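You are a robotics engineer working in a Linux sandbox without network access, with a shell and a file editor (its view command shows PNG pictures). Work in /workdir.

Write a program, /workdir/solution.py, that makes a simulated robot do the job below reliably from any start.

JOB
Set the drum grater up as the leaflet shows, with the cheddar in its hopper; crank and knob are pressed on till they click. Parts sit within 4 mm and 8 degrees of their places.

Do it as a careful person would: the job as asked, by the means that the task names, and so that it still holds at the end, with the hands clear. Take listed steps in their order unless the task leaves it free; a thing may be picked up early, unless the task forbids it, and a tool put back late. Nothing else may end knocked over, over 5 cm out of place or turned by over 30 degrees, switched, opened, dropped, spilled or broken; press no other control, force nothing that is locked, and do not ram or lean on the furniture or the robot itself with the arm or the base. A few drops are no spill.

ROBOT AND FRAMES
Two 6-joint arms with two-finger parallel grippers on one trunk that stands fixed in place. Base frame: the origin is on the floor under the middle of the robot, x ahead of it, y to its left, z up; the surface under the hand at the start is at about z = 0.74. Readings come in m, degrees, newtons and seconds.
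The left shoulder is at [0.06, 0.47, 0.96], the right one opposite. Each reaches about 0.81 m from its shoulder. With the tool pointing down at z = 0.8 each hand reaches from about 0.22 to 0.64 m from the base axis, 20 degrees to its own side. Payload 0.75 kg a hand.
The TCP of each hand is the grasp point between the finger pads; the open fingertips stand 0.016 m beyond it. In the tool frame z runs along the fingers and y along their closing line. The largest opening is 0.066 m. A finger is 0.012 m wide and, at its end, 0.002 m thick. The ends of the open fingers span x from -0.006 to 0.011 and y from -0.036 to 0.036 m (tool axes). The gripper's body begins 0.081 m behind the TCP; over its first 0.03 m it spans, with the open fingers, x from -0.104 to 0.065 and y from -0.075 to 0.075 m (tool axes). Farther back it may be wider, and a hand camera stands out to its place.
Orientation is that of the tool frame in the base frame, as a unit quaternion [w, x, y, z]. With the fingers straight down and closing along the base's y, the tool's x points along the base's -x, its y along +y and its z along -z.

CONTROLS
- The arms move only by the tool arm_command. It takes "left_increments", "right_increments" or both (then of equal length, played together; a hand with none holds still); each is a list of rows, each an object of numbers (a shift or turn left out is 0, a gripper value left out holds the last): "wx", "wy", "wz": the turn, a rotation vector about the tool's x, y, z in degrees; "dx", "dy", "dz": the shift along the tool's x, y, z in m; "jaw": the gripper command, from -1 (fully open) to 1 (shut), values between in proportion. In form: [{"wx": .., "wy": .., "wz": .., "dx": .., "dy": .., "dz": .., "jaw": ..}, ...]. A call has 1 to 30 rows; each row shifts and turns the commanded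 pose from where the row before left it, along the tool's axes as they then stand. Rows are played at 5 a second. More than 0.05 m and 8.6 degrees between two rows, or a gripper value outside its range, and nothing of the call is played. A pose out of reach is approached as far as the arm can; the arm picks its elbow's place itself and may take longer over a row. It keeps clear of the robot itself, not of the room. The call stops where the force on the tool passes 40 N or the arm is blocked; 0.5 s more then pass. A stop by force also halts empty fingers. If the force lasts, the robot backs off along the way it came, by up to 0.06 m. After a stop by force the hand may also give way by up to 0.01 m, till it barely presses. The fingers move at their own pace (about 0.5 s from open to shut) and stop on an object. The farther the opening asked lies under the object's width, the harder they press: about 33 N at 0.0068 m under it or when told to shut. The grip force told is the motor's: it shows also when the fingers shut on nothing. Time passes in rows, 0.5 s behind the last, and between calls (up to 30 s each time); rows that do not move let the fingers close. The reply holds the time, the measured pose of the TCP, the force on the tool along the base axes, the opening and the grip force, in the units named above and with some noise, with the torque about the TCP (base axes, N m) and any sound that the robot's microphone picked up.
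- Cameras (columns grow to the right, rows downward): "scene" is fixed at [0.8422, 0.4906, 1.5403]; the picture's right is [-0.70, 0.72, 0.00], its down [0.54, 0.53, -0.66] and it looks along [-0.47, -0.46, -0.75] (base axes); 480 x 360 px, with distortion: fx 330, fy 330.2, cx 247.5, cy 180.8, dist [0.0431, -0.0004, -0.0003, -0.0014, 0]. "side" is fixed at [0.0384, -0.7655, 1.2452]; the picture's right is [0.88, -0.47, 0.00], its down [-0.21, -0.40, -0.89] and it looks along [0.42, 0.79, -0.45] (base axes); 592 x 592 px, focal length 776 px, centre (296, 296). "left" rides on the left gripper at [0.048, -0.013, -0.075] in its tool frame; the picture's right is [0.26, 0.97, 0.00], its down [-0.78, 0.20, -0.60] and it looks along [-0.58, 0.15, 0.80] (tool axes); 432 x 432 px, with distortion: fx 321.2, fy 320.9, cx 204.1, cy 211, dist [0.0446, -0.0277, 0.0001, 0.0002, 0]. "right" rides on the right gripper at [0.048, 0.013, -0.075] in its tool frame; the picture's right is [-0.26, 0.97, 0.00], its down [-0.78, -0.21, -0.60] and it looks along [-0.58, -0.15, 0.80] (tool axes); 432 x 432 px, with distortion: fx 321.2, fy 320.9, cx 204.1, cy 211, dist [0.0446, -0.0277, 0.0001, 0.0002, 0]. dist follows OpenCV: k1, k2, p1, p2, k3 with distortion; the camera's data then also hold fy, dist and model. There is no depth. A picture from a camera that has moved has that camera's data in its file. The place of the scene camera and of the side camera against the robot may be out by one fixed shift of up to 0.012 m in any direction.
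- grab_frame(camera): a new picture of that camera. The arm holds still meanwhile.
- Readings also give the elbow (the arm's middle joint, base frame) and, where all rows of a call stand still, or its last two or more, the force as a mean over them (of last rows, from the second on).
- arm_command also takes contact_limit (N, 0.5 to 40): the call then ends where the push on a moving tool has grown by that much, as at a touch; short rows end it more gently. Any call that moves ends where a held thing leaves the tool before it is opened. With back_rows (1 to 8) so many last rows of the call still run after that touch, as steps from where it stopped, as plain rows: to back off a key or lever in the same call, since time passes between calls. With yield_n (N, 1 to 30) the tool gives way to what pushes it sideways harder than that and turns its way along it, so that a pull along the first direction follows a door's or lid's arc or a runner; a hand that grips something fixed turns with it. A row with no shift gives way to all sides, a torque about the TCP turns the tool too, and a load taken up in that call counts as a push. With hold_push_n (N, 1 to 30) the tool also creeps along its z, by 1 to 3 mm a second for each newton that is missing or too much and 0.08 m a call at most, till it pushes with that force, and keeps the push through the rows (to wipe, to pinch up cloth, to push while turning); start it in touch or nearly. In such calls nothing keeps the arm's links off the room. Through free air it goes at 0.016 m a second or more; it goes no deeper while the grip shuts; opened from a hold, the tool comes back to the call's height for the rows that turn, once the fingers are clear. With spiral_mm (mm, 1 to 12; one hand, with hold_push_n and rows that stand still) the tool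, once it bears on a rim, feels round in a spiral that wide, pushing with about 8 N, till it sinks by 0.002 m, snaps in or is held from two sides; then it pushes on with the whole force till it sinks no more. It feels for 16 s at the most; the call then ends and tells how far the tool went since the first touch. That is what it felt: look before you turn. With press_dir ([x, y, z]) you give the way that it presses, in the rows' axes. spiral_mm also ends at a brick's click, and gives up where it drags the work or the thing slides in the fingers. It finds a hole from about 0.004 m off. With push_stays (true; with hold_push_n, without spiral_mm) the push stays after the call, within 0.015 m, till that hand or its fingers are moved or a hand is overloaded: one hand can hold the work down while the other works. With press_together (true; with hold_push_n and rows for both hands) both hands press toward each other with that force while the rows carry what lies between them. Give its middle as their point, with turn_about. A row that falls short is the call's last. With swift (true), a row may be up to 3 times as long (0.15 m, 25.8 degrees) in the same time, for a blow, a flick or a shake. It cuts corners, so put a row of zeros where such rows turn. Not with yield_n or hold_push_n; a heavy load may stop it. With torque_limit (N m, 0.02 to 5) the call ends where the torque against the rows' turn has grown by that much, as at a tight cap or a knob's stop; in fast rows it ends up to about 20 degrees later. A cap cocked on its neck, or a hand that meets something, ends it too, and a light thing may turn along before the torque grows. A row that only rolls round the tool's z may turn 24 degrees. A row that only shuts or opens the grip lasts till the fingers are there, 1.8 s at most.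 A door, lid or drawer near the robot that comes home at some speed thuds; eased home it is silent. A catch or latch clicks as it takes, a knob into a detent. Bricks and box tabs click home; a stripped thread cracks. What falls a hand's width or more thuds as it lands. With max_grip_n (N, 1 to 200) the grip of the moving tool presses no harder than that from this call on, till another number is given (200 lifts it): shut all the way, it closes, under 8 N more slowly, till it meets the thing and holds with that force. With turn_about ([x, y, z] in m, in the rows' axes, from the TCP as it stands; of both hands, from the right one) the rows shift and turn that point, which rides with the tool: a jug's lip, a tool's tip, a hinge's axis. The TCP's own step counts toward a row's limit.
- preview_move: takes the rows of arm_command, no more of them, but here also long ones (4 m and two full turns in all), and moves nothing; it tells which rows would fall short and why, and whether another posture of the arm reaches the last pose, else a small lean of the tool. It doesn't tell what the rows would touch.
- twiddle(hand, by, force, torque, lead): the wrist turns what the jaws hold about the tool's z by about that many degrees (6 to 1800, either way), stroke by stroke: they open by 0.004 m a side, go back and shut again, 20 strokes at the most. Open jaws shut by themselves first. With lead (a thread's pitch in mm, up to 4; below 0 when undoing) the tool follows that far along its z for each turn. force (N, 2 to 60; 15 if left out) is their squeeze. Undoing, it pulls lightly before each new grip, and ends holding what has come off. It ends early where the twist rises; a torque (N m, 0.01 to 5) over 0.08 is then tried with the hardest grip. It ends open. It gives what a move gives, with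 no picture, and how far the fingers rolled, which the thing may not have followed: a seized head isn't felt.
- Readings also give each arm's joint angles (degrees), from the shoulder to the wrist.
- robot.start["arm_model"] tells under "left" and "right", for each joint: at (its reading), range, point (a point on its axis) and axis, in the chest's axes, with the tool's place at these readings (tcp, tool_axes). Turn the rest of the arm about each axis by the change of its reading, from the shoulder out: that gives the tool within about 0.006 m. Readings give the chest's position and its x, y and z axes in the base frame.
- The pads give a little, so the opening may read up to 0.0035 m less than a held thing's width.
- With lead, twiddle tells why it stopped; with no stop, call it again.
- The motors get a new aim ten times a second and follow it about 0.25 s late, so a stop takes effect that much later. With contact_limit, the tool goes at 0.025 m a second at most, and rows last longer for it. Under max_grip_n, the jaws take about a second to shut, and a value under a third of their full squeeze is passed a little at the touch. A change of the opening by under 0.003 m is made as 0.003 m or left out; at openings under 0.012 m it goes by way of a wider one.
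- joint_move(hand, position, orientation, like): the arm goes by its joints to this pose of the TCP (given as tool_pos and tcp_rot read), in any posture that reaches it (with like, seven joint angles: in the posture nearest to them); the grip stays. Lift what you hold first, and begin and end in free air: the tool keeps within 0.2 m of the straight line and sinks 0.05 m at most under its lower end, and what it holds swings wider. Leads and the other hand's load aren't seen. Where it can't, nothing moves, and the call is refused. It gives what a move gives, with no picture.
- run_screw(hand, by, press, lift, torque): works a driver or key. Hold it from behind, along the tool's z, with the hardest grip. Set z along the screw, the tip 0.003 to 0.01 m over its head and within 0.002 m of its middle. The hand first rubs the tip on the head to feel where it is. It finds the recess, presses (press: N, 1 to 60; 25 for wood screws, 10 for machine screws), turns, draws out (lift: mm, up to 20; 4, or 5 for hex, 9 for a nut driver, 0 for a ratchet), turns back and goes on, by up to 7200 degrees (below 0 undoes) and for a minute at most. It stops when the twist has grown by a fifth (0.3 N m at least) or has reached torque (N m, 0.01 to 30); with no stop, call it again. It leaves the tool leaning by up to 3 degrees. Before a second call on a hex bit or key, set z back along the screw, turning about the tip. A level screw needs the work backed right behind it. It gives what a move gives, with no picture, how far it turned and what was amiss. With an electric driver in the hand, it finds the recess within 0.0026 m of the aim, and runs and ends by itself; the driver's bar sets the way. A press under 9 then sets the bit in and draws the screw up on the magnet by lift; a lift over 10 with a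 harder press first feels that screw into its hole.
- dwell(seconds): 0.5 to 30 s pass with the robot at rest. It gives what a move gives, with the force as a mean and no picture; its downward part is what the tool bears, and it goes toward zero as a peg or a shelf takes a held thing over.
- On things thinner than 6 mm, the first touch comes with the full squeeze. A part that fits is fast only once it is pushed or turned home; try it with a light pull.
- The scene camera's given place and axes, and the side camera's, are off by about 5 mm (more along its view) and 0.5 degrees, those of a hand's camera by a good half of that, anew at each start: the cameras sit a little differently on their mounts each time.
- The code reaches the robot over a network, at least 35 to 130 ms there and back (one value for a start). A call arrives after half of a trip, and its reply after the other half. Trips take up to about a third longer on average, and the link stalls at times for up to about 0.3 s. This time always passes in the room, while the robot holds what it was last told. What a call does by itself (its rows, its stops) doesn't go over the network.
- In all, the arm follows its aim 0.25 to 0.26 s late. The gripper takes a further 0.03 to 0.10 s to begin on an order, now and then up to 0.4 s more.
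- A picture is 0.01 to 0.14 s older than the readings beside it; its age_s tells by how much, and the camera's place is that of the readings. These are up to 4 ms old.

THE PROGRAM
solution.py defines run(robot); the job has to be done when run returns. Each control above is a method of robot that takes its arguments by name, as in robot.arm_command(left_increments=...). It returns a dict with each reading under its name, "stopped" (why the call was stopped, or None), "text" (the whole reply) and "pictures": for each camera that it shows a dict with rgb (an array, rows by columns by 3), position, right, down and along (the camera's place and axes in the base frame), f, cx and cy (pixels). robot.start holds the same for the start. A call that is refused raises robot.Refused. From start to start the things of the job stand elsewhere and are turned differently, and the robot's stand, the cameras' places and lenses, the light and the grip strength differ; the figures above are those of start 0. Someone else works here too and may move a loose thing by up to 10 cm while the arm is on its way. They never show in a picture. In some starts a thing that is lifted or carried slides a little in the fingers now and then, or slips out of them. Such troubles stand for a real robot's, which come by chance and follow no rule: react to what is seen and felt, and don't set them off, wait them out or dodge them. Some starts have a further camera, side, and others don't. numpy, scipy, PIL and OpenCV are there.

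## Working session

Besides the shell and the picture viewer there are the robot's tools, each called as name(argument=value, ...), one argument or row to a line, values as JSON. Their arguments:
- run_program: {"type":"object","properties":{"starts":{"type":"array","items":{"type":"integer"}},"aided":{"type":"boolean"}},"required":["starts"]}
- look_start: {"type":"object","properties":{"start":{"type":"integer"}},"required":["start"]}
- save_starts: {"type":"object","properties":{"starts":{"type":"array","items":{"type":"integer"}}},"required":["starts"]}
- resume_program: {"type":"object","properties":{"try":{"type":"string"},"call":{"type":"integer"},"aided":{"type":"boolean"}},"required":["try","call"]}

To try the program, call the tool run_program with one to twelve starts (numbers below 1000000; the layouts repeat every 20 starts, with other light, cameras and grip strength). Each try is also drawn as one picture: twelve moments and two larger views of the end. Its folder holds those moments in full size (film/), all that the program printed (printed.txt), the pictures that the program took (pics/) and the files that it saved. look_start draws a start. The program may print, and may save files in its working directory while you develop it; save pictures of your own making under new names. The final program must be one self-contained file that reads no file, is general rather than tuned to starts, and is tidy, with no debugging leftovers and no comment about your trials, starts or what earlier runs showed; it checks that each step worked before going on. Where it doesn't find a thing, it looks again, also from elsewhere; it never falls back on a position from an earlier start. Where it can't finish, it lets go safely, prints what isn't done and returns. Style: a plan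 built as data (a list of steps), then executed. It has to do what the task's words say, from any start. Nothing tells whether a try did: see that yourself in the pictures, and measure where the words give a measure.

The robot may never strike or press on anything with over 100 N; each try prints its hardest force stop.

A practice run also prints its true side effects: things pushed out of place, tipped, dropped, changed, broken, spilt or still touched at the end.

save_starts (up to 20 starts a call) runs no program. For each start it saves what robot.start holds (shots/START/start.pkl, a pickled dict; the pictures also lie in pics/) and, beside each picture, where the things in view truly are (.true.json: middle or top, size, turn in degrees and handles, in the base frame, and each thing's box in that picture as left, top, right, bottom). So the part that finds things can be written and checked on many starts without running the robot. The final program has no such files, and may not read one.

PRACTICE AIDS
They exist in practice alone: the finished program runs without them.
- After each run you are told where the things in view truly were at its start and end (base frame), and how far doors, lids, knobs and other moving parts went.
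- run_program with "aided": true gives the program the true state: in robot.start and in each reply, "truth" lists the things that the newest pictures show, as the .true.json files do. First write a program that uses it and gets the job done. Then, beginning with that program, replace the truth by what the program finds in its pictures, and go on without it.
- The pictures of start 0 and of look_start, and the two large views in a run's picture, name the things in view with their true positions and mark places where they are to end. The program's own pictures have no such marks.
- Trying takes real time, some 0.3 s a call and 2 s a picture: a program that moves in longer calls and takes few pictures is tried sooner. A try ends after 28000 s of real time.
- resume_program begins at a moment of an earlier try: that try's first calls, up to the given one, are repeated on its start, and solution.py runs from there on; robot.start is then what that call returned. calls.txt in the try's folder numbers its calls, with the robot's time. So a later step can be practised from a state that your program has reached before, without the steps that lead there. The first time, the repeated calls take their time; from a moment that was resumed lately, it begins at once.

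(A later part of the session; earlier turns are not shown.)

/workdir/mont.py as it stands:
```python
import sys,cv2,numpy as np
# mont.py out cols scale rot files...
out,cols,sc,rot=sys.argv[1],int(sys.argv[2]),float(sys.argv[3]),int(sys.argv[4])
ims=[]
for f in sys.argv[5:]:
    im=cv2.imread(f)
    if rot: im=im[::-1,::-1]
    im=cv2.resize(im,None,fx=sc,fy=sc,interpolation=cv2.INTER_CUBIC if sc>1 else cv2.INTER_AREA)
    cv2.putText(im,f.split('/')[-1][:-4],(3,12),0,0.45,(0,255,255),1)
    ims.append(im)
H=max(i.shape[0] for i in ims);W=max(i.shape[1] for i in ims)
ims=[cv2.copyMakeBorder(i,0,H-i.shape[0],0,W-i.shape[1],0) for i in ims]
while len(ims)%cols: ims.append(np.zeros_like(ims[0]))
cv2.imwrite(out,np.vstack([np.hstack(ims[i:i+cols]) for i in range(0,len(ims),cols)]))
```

run_program(
  starts=[1,2,3,5,6,7,8,9,10,11,12,13],
  aided=true,
)

```text
start 1: the program ran to its end; ended at 42 s after 33 calls; force stops 0; side effects: none; picture: runs/009_start1/film.png
truly, at the start (base frame, m): grater base middle [0.488, 0.068, 0.757], turned -25.0 degrees; grater post middle [0.596, -0.075, 0.76], turned -12.0 degrees; grater barrel middle [0.394, 0.267, 0.798], turned 104.0 degrees; grating drum middle [0.411, 0.404, 0.779], turned 74.0 degrees; grater hopper middle [0.556, -0.202, 0.778], turned 104.0 degrees; cheddar block middle [0.393, -0.275, 0.773], turned -96.0 degrees; grater pusher middle [0.452, -0.268, 0.782], turned -98.0 degrees; small blue bowl middle [0.545, 0.315, 0.775], turned -143.0 degrees; grater crank middle [0.392, -0.125, 0.764], turned 3.0 degrees; grater knob middle [0.383, -0.207, 0.764], turned 3.0 degrees; prep board middle [0.45, -0.212, 0.746], turned -87.0 degrees; prep board middle [0.453, 0.342, 0.75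], turned -106.0 degrees; grater leaflet middle [0.725, 0.055, 0.873], turned -90.0 degrees
truly, at the end (base frame, m): grater base middle [0.488, 0.068, 0.757], turned -25.0 degrees; grater post middle [0.596, -0.075, 0.76], turned -12.0 degrees; grater barrel middle [0.394, 0.267, 0.798], turned 104.0 degrees; grating drum middle [0.411, 0.404, 0.779], turned 74.0 degrees; grater hopper middle [0.556, -0.202, 0.778], turned 104.0 degrees; cheddar block middle [0.393, -0.275, 0.773], turned -96.0 degrees; grater pusher middle [0.452, -0.268, 0.782], turned -98.0 degrees; small blue bowl middle [0.545, 0.315, 0.775], turned -143.0 degrees; grater crank middle [0.392, -0.125, 0.764], turned 3.0 degrees; grater knob middle [0.383, -0.207, 0.764], turned 3.0 degrees; prep board middle [0.453, 0.342, 0.75], turned -106.0 degrees; prep board middle [0.45, -0.212, 0.746], turned -87.0 degrees

start 2: the program ran to its end; ended at 45 s after 33 calls; force stops 0; side effects: none; picture: runs/009_start2/film.png
truly, at the start (base frame, m): grater base middle [0.464, 0.001, 0.757], turned 114.0 degrees; grater post middle [0.329, -0.398, 0.791], turned 10.0 degrees; grater barrel middle [0.408, 0.212, 0.798], turned -22.0 degrees; grating drum middle [0.364, 0.353, 0.779], turned 84.0 degrees; grater hopper middle [0.489, -0.289, 0.778], turned -16.0 degrees; cheddar block middle [0.559, -0.359, 0.756], turned -96.0 degrees; grater pusher middle [0.405, -0.313, 0.782], turned -164.0 degrees; small blue bowl middle [0.479, 0.356, 0.775], turned -96.0 degrees; grater crank middle [0.329, -0.191, 0.764], turned 7.0 degrees; grater knob middle [0.326, -0.274, 0.764], turned 7.0 degrees; prep board middle [0.392, -0.275, 0.746], turned -83.0 degrees; grater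 leaflet middle [0.666, -0.041, 0.873], turned -89.0 degrees; prep board middle [0.417, 0.3, 0.75], turned -96.0 degrees
truly, at the end (base frame, m): grater base middle [0.464, 0.001, 0.757], turned 114.0 degrees; grater post middle [0.329, -0.398, 0.791], turned 10.0 degrees; grater barrel middle [0.408, 0.212, 0.798], turned -22.0 degrees; grating drum middle [0.364, 0.353, 0.779], turned 84.0 degrees; grater hopper middle [0.489, -0.289, 0.778], turned -16.0 degrees; cheddar block middle [0.559, -0.359, 0.756], turned -96.0 degrees; grater pusher middle [0.405, -0.313, 0.782], turned -164.0 degrees; small blue bowl middle [0.479, 0.356, 0.775], turned -96.0 degrees; grater crank middle [0.329, -0.191, 0.764], turned 7.0 degrees; grater knob middle [0.326, -0.274, 0.764], turned 7.0 degrees; prep board middle [0.417, 0.3, 0.75], turned -96.0 degrees; prep board middle [0.392, -0.275, 0.746], turned -83.0 degrees

start 3: the program ran to its end; ended at 43 s after 33 calls; force stops 0; side effects: none; picture: runs/009_start3/film.png
truly, at the start (base frame, m): grater base middle [0.533, -0.054, 0.757], turned -91.0 degrees; grater post middle [0.423, -0.448, 0.791], turned 127.0 degrees; grater barrel middle [0.421, 0.112, 0.798], turned -48.0 degrees; grating drum middle [0.411, 0.248, 0.779], turned 90.0 degrees; grater hopper middle [0.554, -0.422, 0.778], turned -117.0 degrees; cheddar block middle [0.363, -0.374, 0.773], turned 132.0 degrees; grater pusher middle [0.462, -0.348, 0.782], turned -72.0 degrees; small blue bowl middle [0.539, 0.24, 0.775], turned 175.0 degrees; grater crank middle [0.42, -0.226, 0.764], turned -5.0 degrees; grater knob middle [0.401, -0.306, 0.764], turned -5.0 degrees; prep board middle [0.466, -0.32, 0.746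], turned -95.0 degrees; prep board middle [0.469, 0.2, 0.75], turned -90.0 degrees; grater leaflet middle [0.718, -0.015, 0.873], turned -87.0 degrees
truly, at the end (base frame, m): grater base middle [0.533, -0.054, 0.757], turned -91.0 degrees; grater post middle [0.423, -0.448, 0.791], turned 127.0 degrees; grater barrel middle [0.421, 0.112, 0.798], turned -48.0 degrees; grating drum middle [0.411, 0.248, 0.779], turned 90.0 degrees; grater hopper middle [0.554, -0.422, 0.778], turned -117.0 degrees; cheddar block middle [0.363, -0.374, 0.773], turned 132.0 degrees; grater pusher middle [0.462, -0.348, 0.782], turned -72.0 degrees; small blue bowl middle [0.539, 0.24, 0.775], turned 175.0 degrees; grater crank middle [0.42, -0.226, 0.764], turned -5.0 degrees; grater knob middle [0.401, -0.306, 0.764], turned -5.0 degrees; prep board middle [0.466, -0.32, 0.746], turned -95.0 degrees

start 5: the program ran to its end; ended at 42 s after 33 calls; force stops 0; side effects: none; picture: runs/009_start5/film.png
truly, at the start (base frame, m): grater base middle [0.506, 0.056, 0.757], turned -89.0 degrees; grater post middle [0.478, -0.121, 0.791], turned -80.0 degrees; grater barrel middle [0.442, 0.279, 0.798], turned 105.0 degrees; grating drum middle [0.421, 0.427, 0.779], turned 76.0 degrees; grater hopper middle [0.588, -0.227, 0.771], turned 60.0 degrees; cheddar block middle [0.355, -0.284, 0.773], turned 162.0 degrees; grater pusher middle [0.523, -0.303, 0.782], turned -52.0 degrees; small blue bowl middle [0.552, 0.239, 0.775], turned -108.0 degrees; grater crank middle [0.382, -0.137, 0.764], turned 4.0 degrees; grater knob middle [0.375, -0.219, 0.764], turned 4.0 degrees; prep board middle [0.441, -0.223, 0.746], turned -86.0 degrees; prep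 board middle [0.466, 0.366, 0.75], turned -104.0 degrees; grater leaflet middle [0.724, 0.055, 0.873], turned -90.0 degrees
truly, at the end (base frame, m): grater base middle [0.506, 0.056, 0.757], turned -89.0 degrees; grater post middle [0.478, -0.121, 0.791], turned -80.0 degrees; grater barrel middle [0.442, 0.279, 0.798], turned 105.0 degrees; grating drum middle [0.421, 0.427, 0.779], turned 76.0 degrees; grater hopper middle [0.588, -0.227, 0.771], turned 60.0 degrees; cheddar block middle [0.355, -0.284, 0.773], turned 162.0 degrees; grater pusher middle [0.523, -0.303, 0.782], turned -52.0 degrees; small blue bowl middle [0.552, 0.239, 0.775], turned -108.0 degrees; grater crank middle [0.382, -0.137, 0.764], turned 4.0 degrees; grater knob middle [0.375, -0.219, 0.764], turned 4.0 degrees; prep board middle [0.466, 0.366, 0.75], turned -104.0 degrees; prep board middle [0.441, -0.223, 0.746], turned -86.0 degrees

start 6: the program ran to its end; ended at 44 s after 33 calls; force stops 0; side effects: none; picture: runs/009_start6/film.png
truly, at the start (base frame, m): grater base middle [0.424, 0.051, 0.757], turned -70.0 degrees; grater post middle [0.381, -0.351, 0.791], turned -129.0 degrees; grater barrel middle [0.354, 0.246, 0.798], turned 142.0 degrees; grating drum middle [0.308, 0.368, 0.779], turned 90.0 degrees; grater hopper middle [0.524, -0.227, 0.763], turned -93.0 degrees; cheddar block middle [0.505, -0.331, 0.756], turned -30.0 degrees; grater pusher middle [0.343, -0.278, 0.782], turned 178.0 degrees; small blue bowl middle [0.421, 0.436, 0.775], turned 25.0 degrees; grater crank middle [0.296, -0.127, 0.764], turned 0.0 degrees; grater knob middle [0.283, -0.209, 0.764], turned 0.0 degrees; prep board middle [0.349, -0.217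, 0.746], turned -90.0 degrees; grater leaflet middle [0.624, 0.055, 0.873], turned -90.0 degrees; prep board middle [0.366, 0.32, 0.75], turned -90.0 degrees
truly, at the end (base frame, m): grater base middle [0.424, 0.051, 0.757], turned -70.0 degrees; grater post middle [0.381, -0.351, 0.791], turned -129.0 degrees; grater barrel middle [0.354, 0.246, 0.798], turned 142.0 degrees; grating drum middle [0.308, 0.368, 0.779], turned 90.0 degrees; grater hopper middle [0.524, -0.227, 0.763], turned -93.0 degrees; cheddar block middle [0.505, -0.331, 0.756], turned -30.0 degrees; grater pusher middle [0.343, -0.278, 0.782], turned 178.0 degrees; small blue bowl middle [0.421, 0.436, 0.775], turned 25.0 degrees; grater crank middle [0.296, -0.127, 0.764], turned 0.0 degrees; grater knob middle [0.283, -0.209, 0.764], turned 0.0 degrees; prep board middle [0.366, 0.32, 0.75], turned -90.0 degrees; prep board middle [0.349, -0.217, 0.746], turned -90.0 degrees

start 7: the program ran to its end; ended at 42 s after 33 calls; force stops 0; side effects: none; picture: runs/009_start7/film.png
truly, at the start (base frame, m): grater base middle [0.427, 0.137, 0.757], turned -46.0 degrees; grater post middle [0.483, -0.042, 0.791], turned -22.0 degrees; grater barrel middle [0.489, 0.332, 0.798], turned 101.0 degrees; grating drum middle [0.345, 0.467, 0.779], turned 87.0 degrees; grater hopper middle [0.414, -0.125, 0.778], turned -119.0 degrees; cheddar block middle [0.319, -0.22, 0.773], turned 49.0 degrees; grater pusher middle [0.57, -0.207, 0.761], turned 51.0 degrees; small blue bowl middle [0.512, 0.502, 0.775], turned 13.0 degrees; grater crank middle [0.346, -0.027, 0.764], turned 0.0 degrees; grater knob middle [0.333, -0.109, 0.764], turned 0.0 degrees; prep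 board middle [0.399, -0.117, 0.746], turned -90.0 degrees; prep board middle [0.401, 0.416, 0.75], turned -93.0 degrees; grater leaflet middle [0.671, 0.088, 0.873], turned -87.0 degrees
truly, at the end (base frame, m): grater base middle [0.427, 0.137, 0.757], turned -46.0 degrees; grater post middle [0.483, -0.042, 0.791], turned -22.0 degrees; grater barrel middle [0.489, 0.332, 0.798], turned 101.0 degrees; grating drum middle [0.345, 0.467, 0.779], turned 87.0 degrees; grater hopper middle [0.414, -0.125, 0.778], turned -119.0 degrees; cheddar block middle [0.319, -0.22, 0.773], turned 49.0 degrees; grater pusher middle [0.57, -0.207, 0.761], turned 51.0 degrees; small blue bowl middle [0.512, 0.502, 0.775], turned 13.0 degrees; grater crank middle [0.346, -0.027, 0.764], turned 0.0 degrees; grater knob middle [0.333, -0.109, 0.764], turned 0.0 degrees; prep board middle [0.401, 0.416, 0.75], turned -93.0 degrees

start 8: the program ran to its end; ended at 43 s after 33 calls; force stops 0; side effects: none; picture: runs/009_start8/film.png
truly, at the start (base frame, m): grater base middle [0.531, 0.049, 0.757], turned -88.0 degrees; grater post middle [0.549, -0.119, 0.791], turned -112.0 degrees; grater barrel middle [0.542, 0.209, 0.798], turned -22.0 degrees; grating drum middle [0.379, 0.342, 0.779], turned 91.0 degrees; grater hopper middle [0.483, -0.213, 0.778], turned -174.0 degrees; cheddar block middle [0.352, -0.286, 0.773], turned 90.0 degrees; grater pusher middle [0.624, -0.233, 0.761], turned -177.0 degrees; small blue bowl middle [0.53, 0.399, 0.775], turned 39.0 degrees; grater crank middle [0.389, -0.138, 0.764], turned 1.0 degrees; grater knob middle [0.377, -0.22, 0.764], turned 1.0 degrees; prep board middle [0.443, -0.227, 0.746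], turned -89.0 degrees; prep board middle [0.438, 0.296, 0.75], turned -89.0 degrees
truly, at the end (base frame, m): grater base middle [0.531, 0.049, 0.757], turned -88.0 degrees; grater post middle [0.549, -0.119, 0.791], turned -112.0 degrees; grater barrel middle [0.542, 0.209, 0.798], turned -22.0 degrees; grating drum middle [0.379, 0.342, 0.779], turned 91.0 degrees; grater hopper middle [0.483, -0.213, 0.778], turned -174.0 degrees; cheddar block middle [0.352, -0.286, 0.773], turned 90.0 degrees; grater pusher middle [0.624, -0.233, 0.761], turned -177.0 degrees; small blue bowl middle [0.53, 0.399, 0.775], turned 39.0 degrees; grater crank middle [0.389, -0.138, 0.764], turned 1.0 degrees; grater knob middle [0.377, -0.22, 0.764], turned 1.0 degrees; prep board middle [0.438, 0.296, 0.75], turned -89.0 degrees; prep board middle [0.443, -0.227, 0.746], turned -89.0 degrees

start 9: the program ran to its end; ended at 45 s after 33 calls; force stops 0; side effects: none; picture: runs/009_start9/film.png
truly, at the start (base frame, m): grater base middle [0.462, -0.04, 0.757], turned -92.0 degrees; grater post middle [0.432, -0.202, 0.791], turned -82.0 degrees; grater barrel middle [0.483, 0.23, 0.798], turned 82.0 degrees; grating drum middle [0.356, 0.272, 0.779], turned 89.0 degrees; grater hopper middle [0.495, -0.325, 0.778], turned -19.0 degrees; cheddar block middle [0.395, -0.352, 0.773], turned -22.0 degrees; grater pusher middle [0.454, -0.403, 0.782], turned -92.0 degrees; small blue bowl middle [0.358, 0.14, 0.775], turned 74.0 degrees; grater crank middle [0.341, -0.217, 0.764], turned -2.0 degrees; grater knob middle [0.325, -0.298, 0.764], turned -2.0 degrees; prep board middle [0.391, -0.309, 0.746], turned -92.0 degrees; prep board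 middle [0.414, 0.224, 0.75], turned -91.0 degrees; grater leaflet middle [0.666, -0.033, 0.873], turned -86.0 degrees
truly, at the end (base frame, m): grater base middle [0.462, -0.04, 0.757], turned -92.0 degrees; grater post middle [0.432, -0.202, 0.791], turned -82.0 degrees; grater barrel middle [0.483, 0.23, 0.798], turned 82.0 degrees; grating drum middle [0.356, 0.272, 0.779], turned 89.0 degrees; grater hopper middle [0.495, -0.325, 0.778], turned -19.0 degrees; cheddar block middle [0.395, -0.352, 0.773], turned -22.0 degrees; grater pusher middle [0.454, -0.403, 0.782], turned -92.0 degrees; small blue bowl middle [0.358, 0.14, 0.775], turned 74.0 degrees; grater crank middle [0.341, -0.217, 0.764], turned -2.0 degrees; grater knob middle [0.325, -0.298, 0.764], turned -2.0 degrees; prep board middle [0.391, -0.309, 0.746], turned -92.0 degrees; prep board middle [0.414, 0.224, 0.75], turned -91.0 degrees

start 10: the program ran to its end; ended at 43 s after 33 calls; force stops 0; side effects: none; picture: runs/009_start10/film.png
truly, at the start (base frame, m): grater base middle [0.463, 0.153, 0.757], turned -105.0 degrees; grater post middle [0.549, -0.023, 0.762], turned -90.0 degrees; grater barrel middle [0.39, 0.32, 0.798], turned -21.0 degrees; grating drum middle [0.324, 0.475, 0.779], turned 84.0 degrees; grater hopper middle [0.444, -0.142, 0.778], turned 59.0 degrees; cheddar block middle [0.341, -0.18, 0.773], turned -44.0 degrees; grater pusher middle [0.456, -0.219, 0.782], turned -92.0 degrees; small blue bowl middle [0.484, 0.535, 0.775], turned -73.0 degrees; grater crank middle [0.343, -0.034, 0.764], turned -2.0 degrees; grater knob middle [0.327, -0.115, 0.764], turned -2.0 degrees; prep board middle [0.393, -0.125, 0.746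], turned -92.0 degrees; prep board middle [0.376, 0.421, 0.75], turned -96.0 degrees; grater leaflet middle [0.675, 0.155, 0.873], turned -90.0 degrees
truly, at the end (base frame, m): grater base middle [0.463, 0.153, 0.757], turned -105.0 degrees; grater post middle [0.549, -0.023, 0.762], turned -90.0 degrees; grater barrel middle [0.39, 0.32, 0.798], turned -21.0 degrees; grating drum middle [0.324, 0.475, 0.779], turned 84.0 degrees; grater hopper middle [0.444, -0.142, 0.778], turned 59.0 degrees; cheddar block middle [0.341, -0.18, 0.773], turned -44.0 degrees; grater pusher middle [0.456, -0.219, 0.782], turned -92.0 degrees; small blue bowl middle [0.484, 0.535, 0.775], turned -73.0 degrees; grater crank middle [0.343, -0.034, 0.764], turned -2.0 degrees; grater knob middle [0.327, -0.115, 0.764], turned -2.0 degrees; prep board middle [0.376, 0.421, 0.75], turned -96.0 degrees

start 11: the program ran to its end; ended at 41 s after 33 calls; force stops 0; side effects: none; picture: runs/009_start11/film.png
truly, at the start (base frame, m): grater base middle [0.499, 0.042, 0.757], turned 96.0 degrees; grater post middle [0.499, -0.196, 0.791], turned 134.0 degrees; grater barrel middle [0.366, 0.243, 0.798], turned -81.0 degrees; grating drum middle [0.39, 0.371, 0.779], turned 83.0 degrees; grater hopper middle [0.475, -0.279, 0.778], turned 105.0 degrees; cheddar block middle [0.347, -0.3, 0.773], turned 130.0 degrees; grater pusher middle [0.624, -0.306, 0.761], turned 57.0 degrees; small blue bowl middle [0.543, 0.451, 0.772], turned 144.0 degrees; grater crank middle [0.396, -0.127, 0.764], turned 0.0 degrees; grater knob middle [0.383, -0.209, 0.764], turned 0.0 degrees; prep board middle [0.441, 0.316, 0.75], turned -97.0 degrees; prep board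 middle [0.449, -0.217, 0.746], turned -90.0 degrees; grater leaflet middle [0.72, 0.039, 0.873], turned -91.0 degrees
truly, at the end (base frame, m): grater base middle [0.499, 0.042, 0.757], turned 96.0 degrees; grater post middle [0.499, -0.196, 0.791], turned 134.0 degrees; grater barrel middle [0.366, 0.243, 0.798], turned -81.0 degrees; grating drum middle [0.39, 0.371, 0.779], turned 83.0 degrees; grater hopper middle [0.475, -0.279, 0.778], turned 105.0 degrees; cheddar block middle [0.347, -0.3, 0.773], turned 130.0 degrees; grater pusher middle [0.624, -0.306, 0.761], turned 57.0 degrees; small blue bowl middle [0.543, 0.451, 0.772], turned 144.0 degrees; grater crank middle [0.396, -0.127, 0.764], turned 0.0 degrees; grater knob middle [0.383, -0.209, 0.764], turned 0.0 degrees; prep board middle [0.441, 0.316, 0.75], turned -97.0 degrees; prep board middle [0.449, -0.217, 0.746], turned -90.0 degrees

start 12: the program ran to its end; ended at 44 s after 33 calls; force stops 0; side effects: none; picture: runs/009_start12/film.png
truly, at the start (base frame, m): grater base middle [0.481, 0.009, 0.757], turned -99.0 degrees; grater post middle [0.484, -0.102, 0.763], turned 175.0 degrees; grater barrel middle [0.398, 0.393, 0.798], turned -176.0 degrees; grating drum middle [0.304, 0.318, 0.779], turned 93.0 degrees; grater hopper middle [0.469, -0.355, 0.778], turned 61.0 degrees; cheddar block middle [0.317, -0.317, 0.773], turned 114.0 degrees; grater pusher middle [0.389, -0.371, 0.782], turned 8.0 degrees; small blue bowl middle [0.318, 0.165, 0.775], turned -179.0 degrees; grater crank middle [0.349, -0.173, 0.764], turned -5.0 degrees; grater knob middle [0.33, -0.253, 0.764], turned -5.0 degrees; prep board middle [0.395, -0.267, 0.746],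 turned -95.0 degrees; prep board middle [0.364, 0.273, 0.75], turned -87.0 degrees; grater leaflet middle [0.673, 0.016, 0.873], turned -93.0 degrees
truly, at the end (base frame, m): grater base middle [0.481, 0.009, 0.757], turned -99.0 degrees; grater post middle [0.484, -0.102, 0.763], turned 175.0 degrees; grater barrel middle [0.398, 0.393, 0.798], turned -176.0 degrees; grating drum middle [0.304, 0.318, 0.779], turned 93.0 degrees; grater hopper middle [0.469, -0.355, 0.778], turned 61.0 degrees; cheddar block middle [0.317, -0.317, 0.773], turned 114.0 degrees; grater pusher middle [0.389, -0.371, 0.782], turned 8.0 degrees; small blue bowl middle [0.318, 0.165, 0.775], turned -179.0 degrees; grater crank middle [0.349, -0.173, 0.764], turned -5.0 degrees; grater knob middle [0.33, -0.253, 0.764], turned -5.0 degrees; prep board middle [0.364, 0.273, 0.75], turned -87.0 degrees; prep board middle [0.395, -0.267, 0.746], turned -95.0 degrees

start 13: the program ran to its end; ended at 43 s after 33 calls; force stops 0; side effects: none; picture: runs/009_start13/film.png
truly, at the start (base frame, m): grater base middle [0.458, 0.113, 0.757], turned -95.0 degrees; grater post middle [0.538, 0.004, 0.756], turned -128.0 degrees; grater barrel middle [0.378, 0.312, 0.798], turned -73.0 degrees; grating drum middle [0.296, 0.426, 0.779], turned 90.0 degrees; grater hopper middle [0.403, -0.162, 0.778], turned 126.0 degrees; cheddar block middle [0.306, -0.233, 0.773], turned -7.0 degrees; grater pusher middle [0.465, -0.259, 0.782], turned -90.0 degrees; small blue bowl middle [0.428, 0.495, 0.775], turned -27.0 degrees; grater crank middle [0.346, -0.077, 0.764], turned 0.0 degrees; grater knob middle [0.333, -0.159, 0.764], turned 0.0 degrees; prep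 board middle [0.399, -0.167, 0.746], turned -90.0 degrees; prep board middle [0.354, 0.378, 0.75], turned -90.0 degrees
truly, at the end (base frame, m): grater base middle [0.458, 0.113, 0.757], turned -95.0 degrees; grater post middle [0.538, 0.004, 0.756], turned -128.0 degrees; grater barrel middle [0.378, 0.312, 0.798], turned -73.0 degrees; grating drum middle [0.296, 0.426, 0.779], turned 90.0 degrees; grater hopper middle [0.403, -0.162, 0.778], turned 126.0 degrees; cheddar block middle [0.306, -0.233, 0.773], turned -7.0 degrees; grater pusher middle [0.465, -0.259, 0.782], turned -90.0 degrees; small blue bowl middle [0.428, 0.495, 0.775], turned -27.0 degrees; grater crank middle [0.346, -0.077, 0.764], turned 0.0 degrees; grater knob middle [0.333, -0.159, 0.764], turned 0.0 degrees; prep board middle [0.354, 0.378, 0.75], turned -90.0 degrees
```

run_program(
  starts=[14,15,16,17,18,19],
  aided=true,
)

```text
start 14: the program ran to its end; ended at 42 s after 33 calls; force stops 0; side effects: none; picture: runs/010_start14/film.png
truly, at the start (base frame, m): grater base middle [0.478, 0.089, 0.757], turned -103.0 degrees; grater post middle [0.434, -0.109, 0.791], turned 127.0 degrees; grater barrel middle [0.504, 0.318, 0.798], turned -142.0 degrees; grating drum middle [0.35, 0.434, 0.779], turned 83.0 degrees; grater hopper middle [0.528, -0.159, 0.775], turned -136.0 degrees; cheddar block middle [0.431, -0.195, 0.773], turned -58.0 degrees; grater pusher middle [0.445, -0.258, 0.782], turned -91.0 degrees; small blue bowl middle [0.365, 0.293, 0.775], turned -56.0 degrees; grater crank middle [0.341, -0.084, 0.764], turned 4.0 degrees; grater knob middle [0.334, -0.167, 0.764], turned 5.0 degrees; prep board middle [0.402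, 0.379, 0.75], turned -97.0 degrees; prep board middle [0.401, -0.17, 0.746], turned -86.0 degrees; grater leaflet middle [0.671, 0.1, 0.873], turned -92.0 degrees
truly, at the end (base frame, m): grater base middle [0.478, 0.089, 0.757], turned -103.0 degrees; grater post middle [0.434, -0.109, 0.791], turned 127.0 degrees; grater barrel middle [0.504, 0.318, 0.798], turned -142.0 degrees; grating drum middle [0.35, 0.434, 0.779], turned 83.0 degrees; grater hopper middle [0.528, -0.159, 0.775], turned -136.0 degrees; cheddar block middle [0.431, -0.195, 0.773], turned -58.0 degrees; grater pusher middle [0.445, -0.258, 0.782], turned -91.0 degrees; small blue bowl middle [0.365, 0.293, 0.775], turned -56.0 degrees; grater crank middle [0.341, -0.084, 0.764], turned 4.0 degrees; grater knob middle [0.334, -0.167, 0.764], turned 5.0 degrees; prep board middle [0.402, 0.379, 0.75], turned -97.0 degrees

start 15: the program ran to its end; ended at 44 s after 33 calls; force stops 0; side effects: none; picture: runs/010_start15/film.png
truly, at the start (base frame, m): grater base middle [0.492, 0.047, 0.757], turned -74.0 degrees; grater post middle [0.433, -0.193, 0.791], turned -165.0 degrees; grater barrel middle [0.38, 0.258, 0.798], turned 102.0 degrees; grating drum middle [0.394, 0.38, 0.779], turned 82.0 degrees; grater hopper middle [0.523, -0.297, 0.778], turned 165.0 degrees; cheddar block middle [0.428, -0.26, 0.773], turned -178.0 degrees; grater pusher middle [0.448, -0.321, 0.782], turned 93.0 degrees; small blue bowl middle [0.567, 0.441, 0.775], turned 171.0 degrees; grater crank middle [0.371, -0.145, 0.764], turned 5.0 degrees; grater knob middle [0.365, -0.227, 0.764], turned 5.0 degrees; prep board middle [0.432, -0.23, 0.746], turned -85.0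 degrees; prep board middle [0.445, 0.325, 0.75], turned -98.0 degrees; grater leaflet middle [0.725, 0.108, 0.873], turned -87.0 degrees
truly, at the end (base frame, m): grater base middle [0.492, 0.047, 0.757], turned -74.0 degrees; grater post middle [0.433, -0.193, 0.791], turned -165.0 degrees; grater barrel middle [0.38, 0.258, 0.798], turned 102.0 degrees; grating drum middle [0.394, 0.38, 0.779], turned 82.0 degrees; grater hopper middle [0.523, -0.297, 0.778], turned 165.0 degrees; cheddar block middle [0.428, -0.26, 0.773], turned -178.0 degrees; grater pusher middle [0.448, -0.321, 0.782], turned 93.0 degrees; small blue bowl middle [0.567, 0.441, 0.775], turned 171.0 degrees; grater crank middle [0.371, -0.145, 0.764], turned 5.0 degrees; grater knob middle [0.365, -0.227, 0.764], turned 5.0 degrees; prep board middle [0.445, 0.325, 0.75], turned -98.0 degrees; prep board middle [0.432, -0.23, 0.746], turned -85.0 degrees

start 16: the program ran to its end; ended at 43 s after 33 calls; force stops 0; side effects: none; picture: runs/010_start16/film.png
truly, at the start (base frame, m): grater base middle [0.427, 0.108, 0.757], turned -99.0 degrees; grater post middle [0.35, -0.006, 0.756], turned -79.0 degrees; grater barrel middle [0.376, 0.307, 0.798], turned 16.0 degrees; grating drum middle [0.335, 0.463, 0.779], turned 81.0 degrees; grater hopper middle [0.419, -0.166, 0.778], turned 27.0 degrees; cheddar block middle [0.44, -0.221, 0.773], turned -74.0 degrees; grater pusher middle [0.513, -0.262, 0.782], turned 100.0 degrees; small blue bowl middle [0.465, 0.51, 0.775], turned -91.0 degrees; grater crank middle [0.318, -0.117, 0.764], turned 15.0 degrees; grater knob middle [0.327, -0.199, 0.764], turned 15.0 degrees; prep board middle [0.393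, -0.191, 0.746], turned -75.0 degrees; grater leaflet middle [0.674, 0.034, 0.873], turned -85.0 degrees
truly, at the end (base frame, m): grater base middle [0.427, 0.108, 0.757], turned -99.0 degrees; grater post middle [0.35, -0.006, 0.756], turned -79.0 degrees; grater barrel middle [0.376, 0.307, 0.798], turned 16.0 degrees; grating drum middle [0.335, 0.463, 0.779], turned 81.0 degrees; grater hopper middle [0.419, -0.166, 0.778], turned 27.0 degrees; cheddar block middle [0.44, -0.221, 0.773], turned -74.0 degrees; grater pusher middle [0.513, -0.262, 0.782], turned 100.0 degrees; small blue bowl middle [0.465, 0.51, 0.775], turned -91.0 degrees; grater crank middle [0.318, -0.117, 0.764], turned 15.0 degrees; grater knob middle [0.327, -0.199, 0.764], turned 15.0 degrees; prep board middle [0.385, 0.407, 0.75], turned -99.0 degrees; prep board middle [0.393, -0.191, 0.746], turned -75.0 degrees

start 17: the program ran to its end; ended at 42 s after 33 calls; force stops 0; side effects: none; picture: runs/010_start17/film.png
truly, at the start (base frame, m): grater base middle [0.494, 0.047, 0.757], turned -101.0 degrees; grater post middle [0.451, -0.195, 0.791], turned 150.0 degrees; grater barrel middle [0.429, 0.253, 0.798], turned 63.0 degrees; grating drum middle [0.371, 0.391, 0.779], turned 82.0 degrees; grater hopper middle [0.544, -0.239, 0.778], turned -30.0 degrees; cheddar block middle [0.346, -0.263, 0.773], turned 130.0 degrees; grater pusher middle [0.462, -0.315, 0.782], turned 107.0 degrees; small blue bowl middle [0.563, 0.425, 0.772], turned -147.0 degrees; grater crank middle [0.406, -0.124, 0.764], turned -5.0 degrees; grater knob middle [0.386, -0.204, 0.764], turned -5.0 degrees; prep board middle [0.451, -0.218, 0.746], turned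 -95.0 degrees; prep board middle [0.422, 0.336, 0.75], turned -98.0 degrees; grater leaflet middle [0.718, 0.013, 0.873], turned -84.0 degrees
truly, at the end (base frame, m): grater base middle [0.494, 0.047, 0.757], turned -101.0 degrees; grater post middle [0.451, -0.195, 0.791], turned 150.0 degrees; grater barrel middle [0.429, 0.253, 0.798], turned 63.0 degrees; grating drum middle [0.371, 0.391, 0.779], turned 82.0 degrees; grater hopper middle [0.544, -0.239, 0.778], turned -30.0 degrees; cheddar block middle [0.346, -0.263, 0.773], turned 130.0 degrees; grater pusher middle [0.462, -0.315, 0.782], turned 107.0 degrees; small blue bowl middle [0.563, 0.425, 0.772], turned -147.0 degrees; grater crank middle [0.406, -0.124, 0.764], turned -5.0 degrees; grater knob middle [0.386, -0.204, 0.764], turned -5.0 degrees; prep board middle [0.422, 0.336, 0.75], turned -98.0 degrees; prep board middle [0.451, -0.218, 0.746], turned -95.0 degrees

start 18: the program ran to its end; ended at 42 s after 33 calls; force stops 0; side effects: none; picture: runs/010_start18/film.png
truly, at the start (base frame, m): grater base middle [0.442, 0.078, 0.757], turned -88.0 degrees; grater post middle [0.41, -0.292, 0.791], turned -146.0 degrees; grater barrel middle [0.499, 0.291, 0.798], turned -115.0 degrees; grating drum middle [0.329, 0.452, 0.779], turned 89.0 degrees; grater hopper middle [0.39, -0.152, 0.778], turned 93.0 degrees; cheddar block middle [0.51, -0.166, 0.773], turned -120.0 degrees; grater pusher middle [0.584, -0.25, 0.761], turned 82.0 degrees; small blue bowl middle [0.474, 0.491, 0.775], turned -137.0 degrees; grater crank middle [0.346, -0.077, 0.764], turned 0.0 degrees; grater knob middle [0.333, -0.159, 0.764], turned 0.0 degrees; prep board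 middle [0.399, -0.167, 0.746], turned -90.0 degrees; grater leaflet middle [0.674, 0.105, 0.873], turned -90.0 degrees; prep board middle [0.386, 0.403, 0.75], turned -91.0 degrees
truly, at the end (base frame, m): grater base middle [0.442, 0.078, 0.757], turned -88.0 degrees; grater post middle [0.41, -0.292, 0.791], turned -146.0 degrees; grater barrel middle [0.499, 0.291, 0.798], turned -115.0 degrees; grating drum middle [0.329, 0.452, 0.779], turned 89.0 degrees; grater hopper middle [0.39, -0.152, 0.778], turned 93.0 degrees; cheddar block middle [0.51, -0.166, 0.773], turned -120.0 degrees; grater pusher middle [0.584, -0.25, 0.761], turned 82.0 degrees; small blue bowl middle [0.474, 0.491, 0.775], turned -137.0 degrees; grater crank middle [0.346, -0.077, 0.764], turned 0.0 degrees; grater knob middle [0.333, -0.159, 0.764], turned 0.0 degrees; prep board middle [0.386, 0.403, 0.75], turned -91.0 degrees

start 19: the program ran to its end; ended at 44 s after 33 calls; force stops 0; side effects: none; picture: runs/010_start19/film.png
truly, at the start (base frame, m): grater base middle [0.431, 0.091, 0.757], turned -93.0 degrees; grater post middle [0.451, -0.093, 0.791], turned 50.0 degrees; grater barrel middle [0.331, 0.278, 0.798], turned 35.0 degrees; grating drum middle [0.308, 0.429, 0.779], turned 82.0 degrees; grater hopper middle [0.583, -0.19, 0.763], turned 89.0 degrees; cheddar block middle [0.315, -0.271, 0.773], turned -70.0 degrees; grater pusher middle [0.431, -0.242, 0.782], turned -75.0 degrees; small blue bowl middle [0.455, 0.411, 0.775], turned -120.0 degrees; grater crank middle [0.339, -0.086, 0.764], turned 3.0 degrees; grater knob middle [0.33, -0.168, 0.764], turned 3.0 degrees; prep board middle [0.396, -0.173, 0.746], turned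 -87.0 degrees; prep board middle [0.359, 0.374, 0.75], turned -98.0 degrees; grater leaflet middle [0.674, 0.054, 0.873], turned -89.0 degrees
truly, at the end (base frame, m): grater base middle [0.431, 0.091, 0.757], turned -93.0 degrees; grater post middle [0.451, -0.093, 0.791], turned 50.0 degrees; grater barrel middle [0.331, 0.278, 0.798], turned 35.0 degrees; grating drum middle [0.308, 0.429, 0.779], turned 82.0 degrees; grater hopper middle [0.583, -0.19, 0.763], turned 89.0 degrees; cheddar block middle [0.315, -0.271, 0.773], turned -70.0 degrees; grater pusher middle [0.431, -0.242, 0.782], turned -75.0 degrees; small blue bowl middle [0.455, 0.411, 0.775], turned -120.0 degrees; grater crank middle [0.339, -0.086, 0.764], turned 3.0 degrees; grater knob middle [0.33, -0.168, 0.764], turned 3.0 degrees; prep board middle [0.359, 0.374, 0.75], turned -98.0 degrees
```

```bash
cd /workdir
mkdir -p sv; for d in runs/008_* runs/009_* runs/010_*; do n=${d##*start}; mkdir -p sv/$n; cp $d/s??.pkl $d/s??.png $d/start.pk sv/$n/; done; ls sv sv/1; df -h . | tail -1
python3 mont.py v/a.png 5 0.9 1 sv/11/sr?.png sv/11/sl?.png
```

```text
sv:
0
1
10
11
12
13
14
15
16
17
18
19
2
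3
4
5
6
7
8
9

sv/1:
sl0.pkl
sl0.png
sl1.pkl
sl1.png
sl2.pkl
sl2.png
sl3.pkl
sl3.png
sl4.pkl
sl4.png
sr0.pkl
sr0.png
sr1.pkl
sr1.png
sr2.pkl
sr2.png
sr3.pkl
sr3.png
sr4.pkl
sr4.png
start.pk
/dev/vda        252G  2.3G   79G   3% /
```

View /workdir/v/a.png

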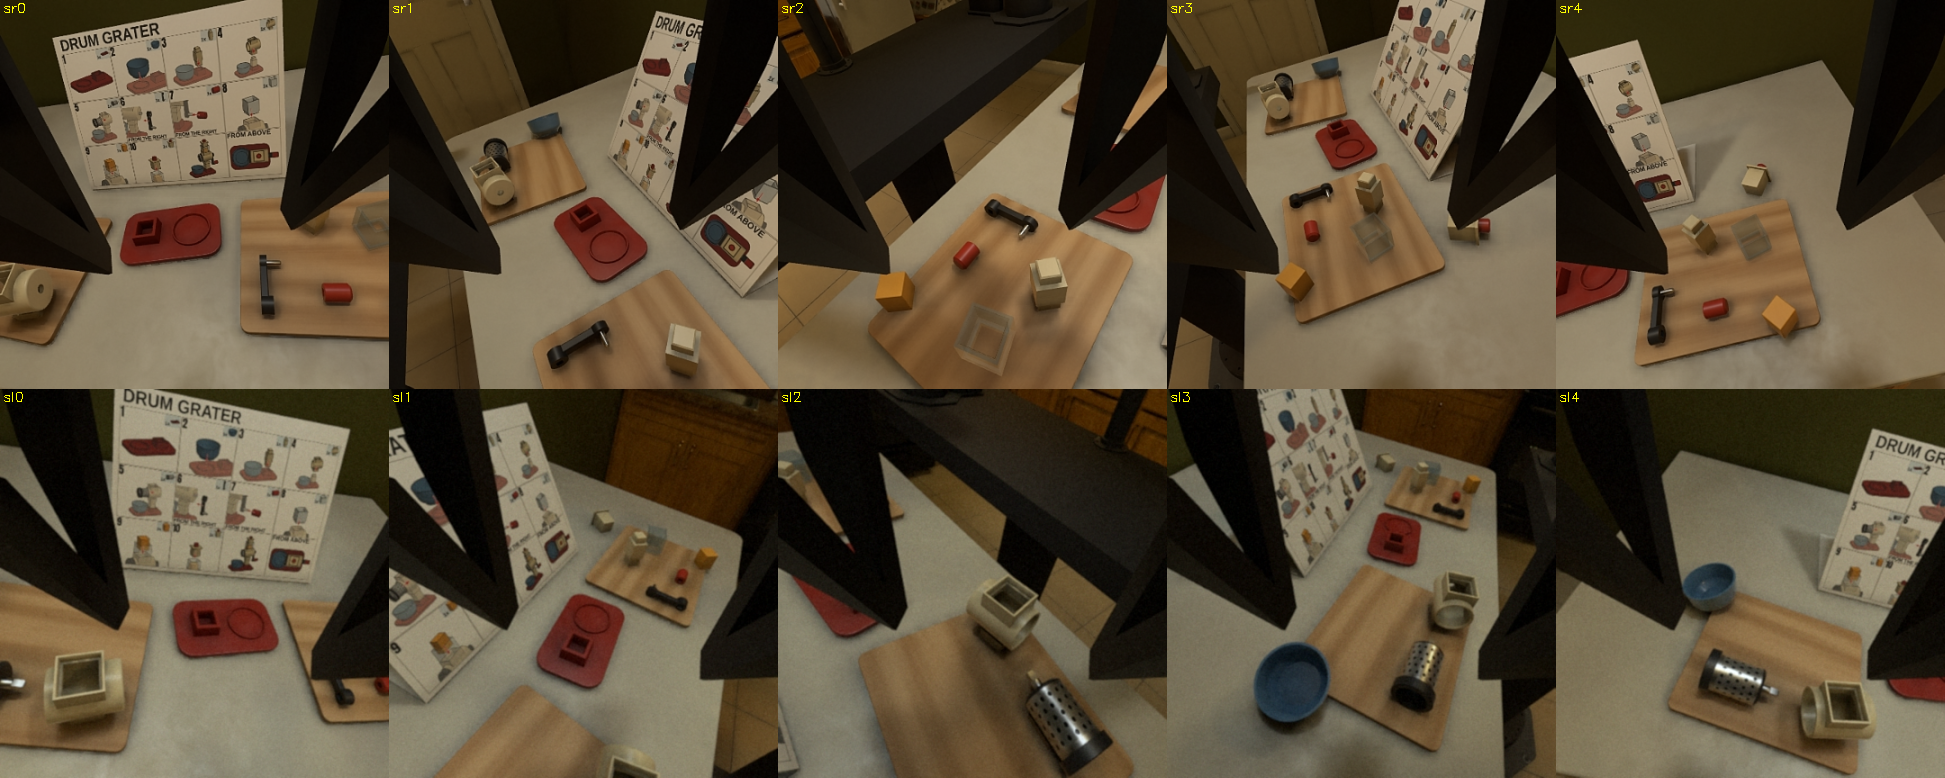

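```bash
cd /workdir && python3 - <<'E'
import pickle,cv2,numpy as np
rows=[]
for h in 'rl':
    r=[]
    for j in('-1','0','1'):
        d=pickle.load(open(f'runs/004_start15/finger{h}{j}.pkl','rb'));im=d['pic']['rgb'][:,:,::-1]
        im=(255*np.clip(cv2.GaussianBlur(im,(0,0),0.7)/110.,0,1)**0.6).astype(np.uint8);im=cv2.resize(im,None,fx=1.4,fy=1.4)
        r.append(im);print(h,j,d['read'][d['hand']+'_finger_gap'])
    rows.append(np.hstack(r))
cv2.imwrite('v/a.png',np.vstack(rows))
E
```

```text
r -1 0.066
r 0 0.0329
r 1 0.0
l -1 0.066
l 0 0.0329
l 1 0.0
```

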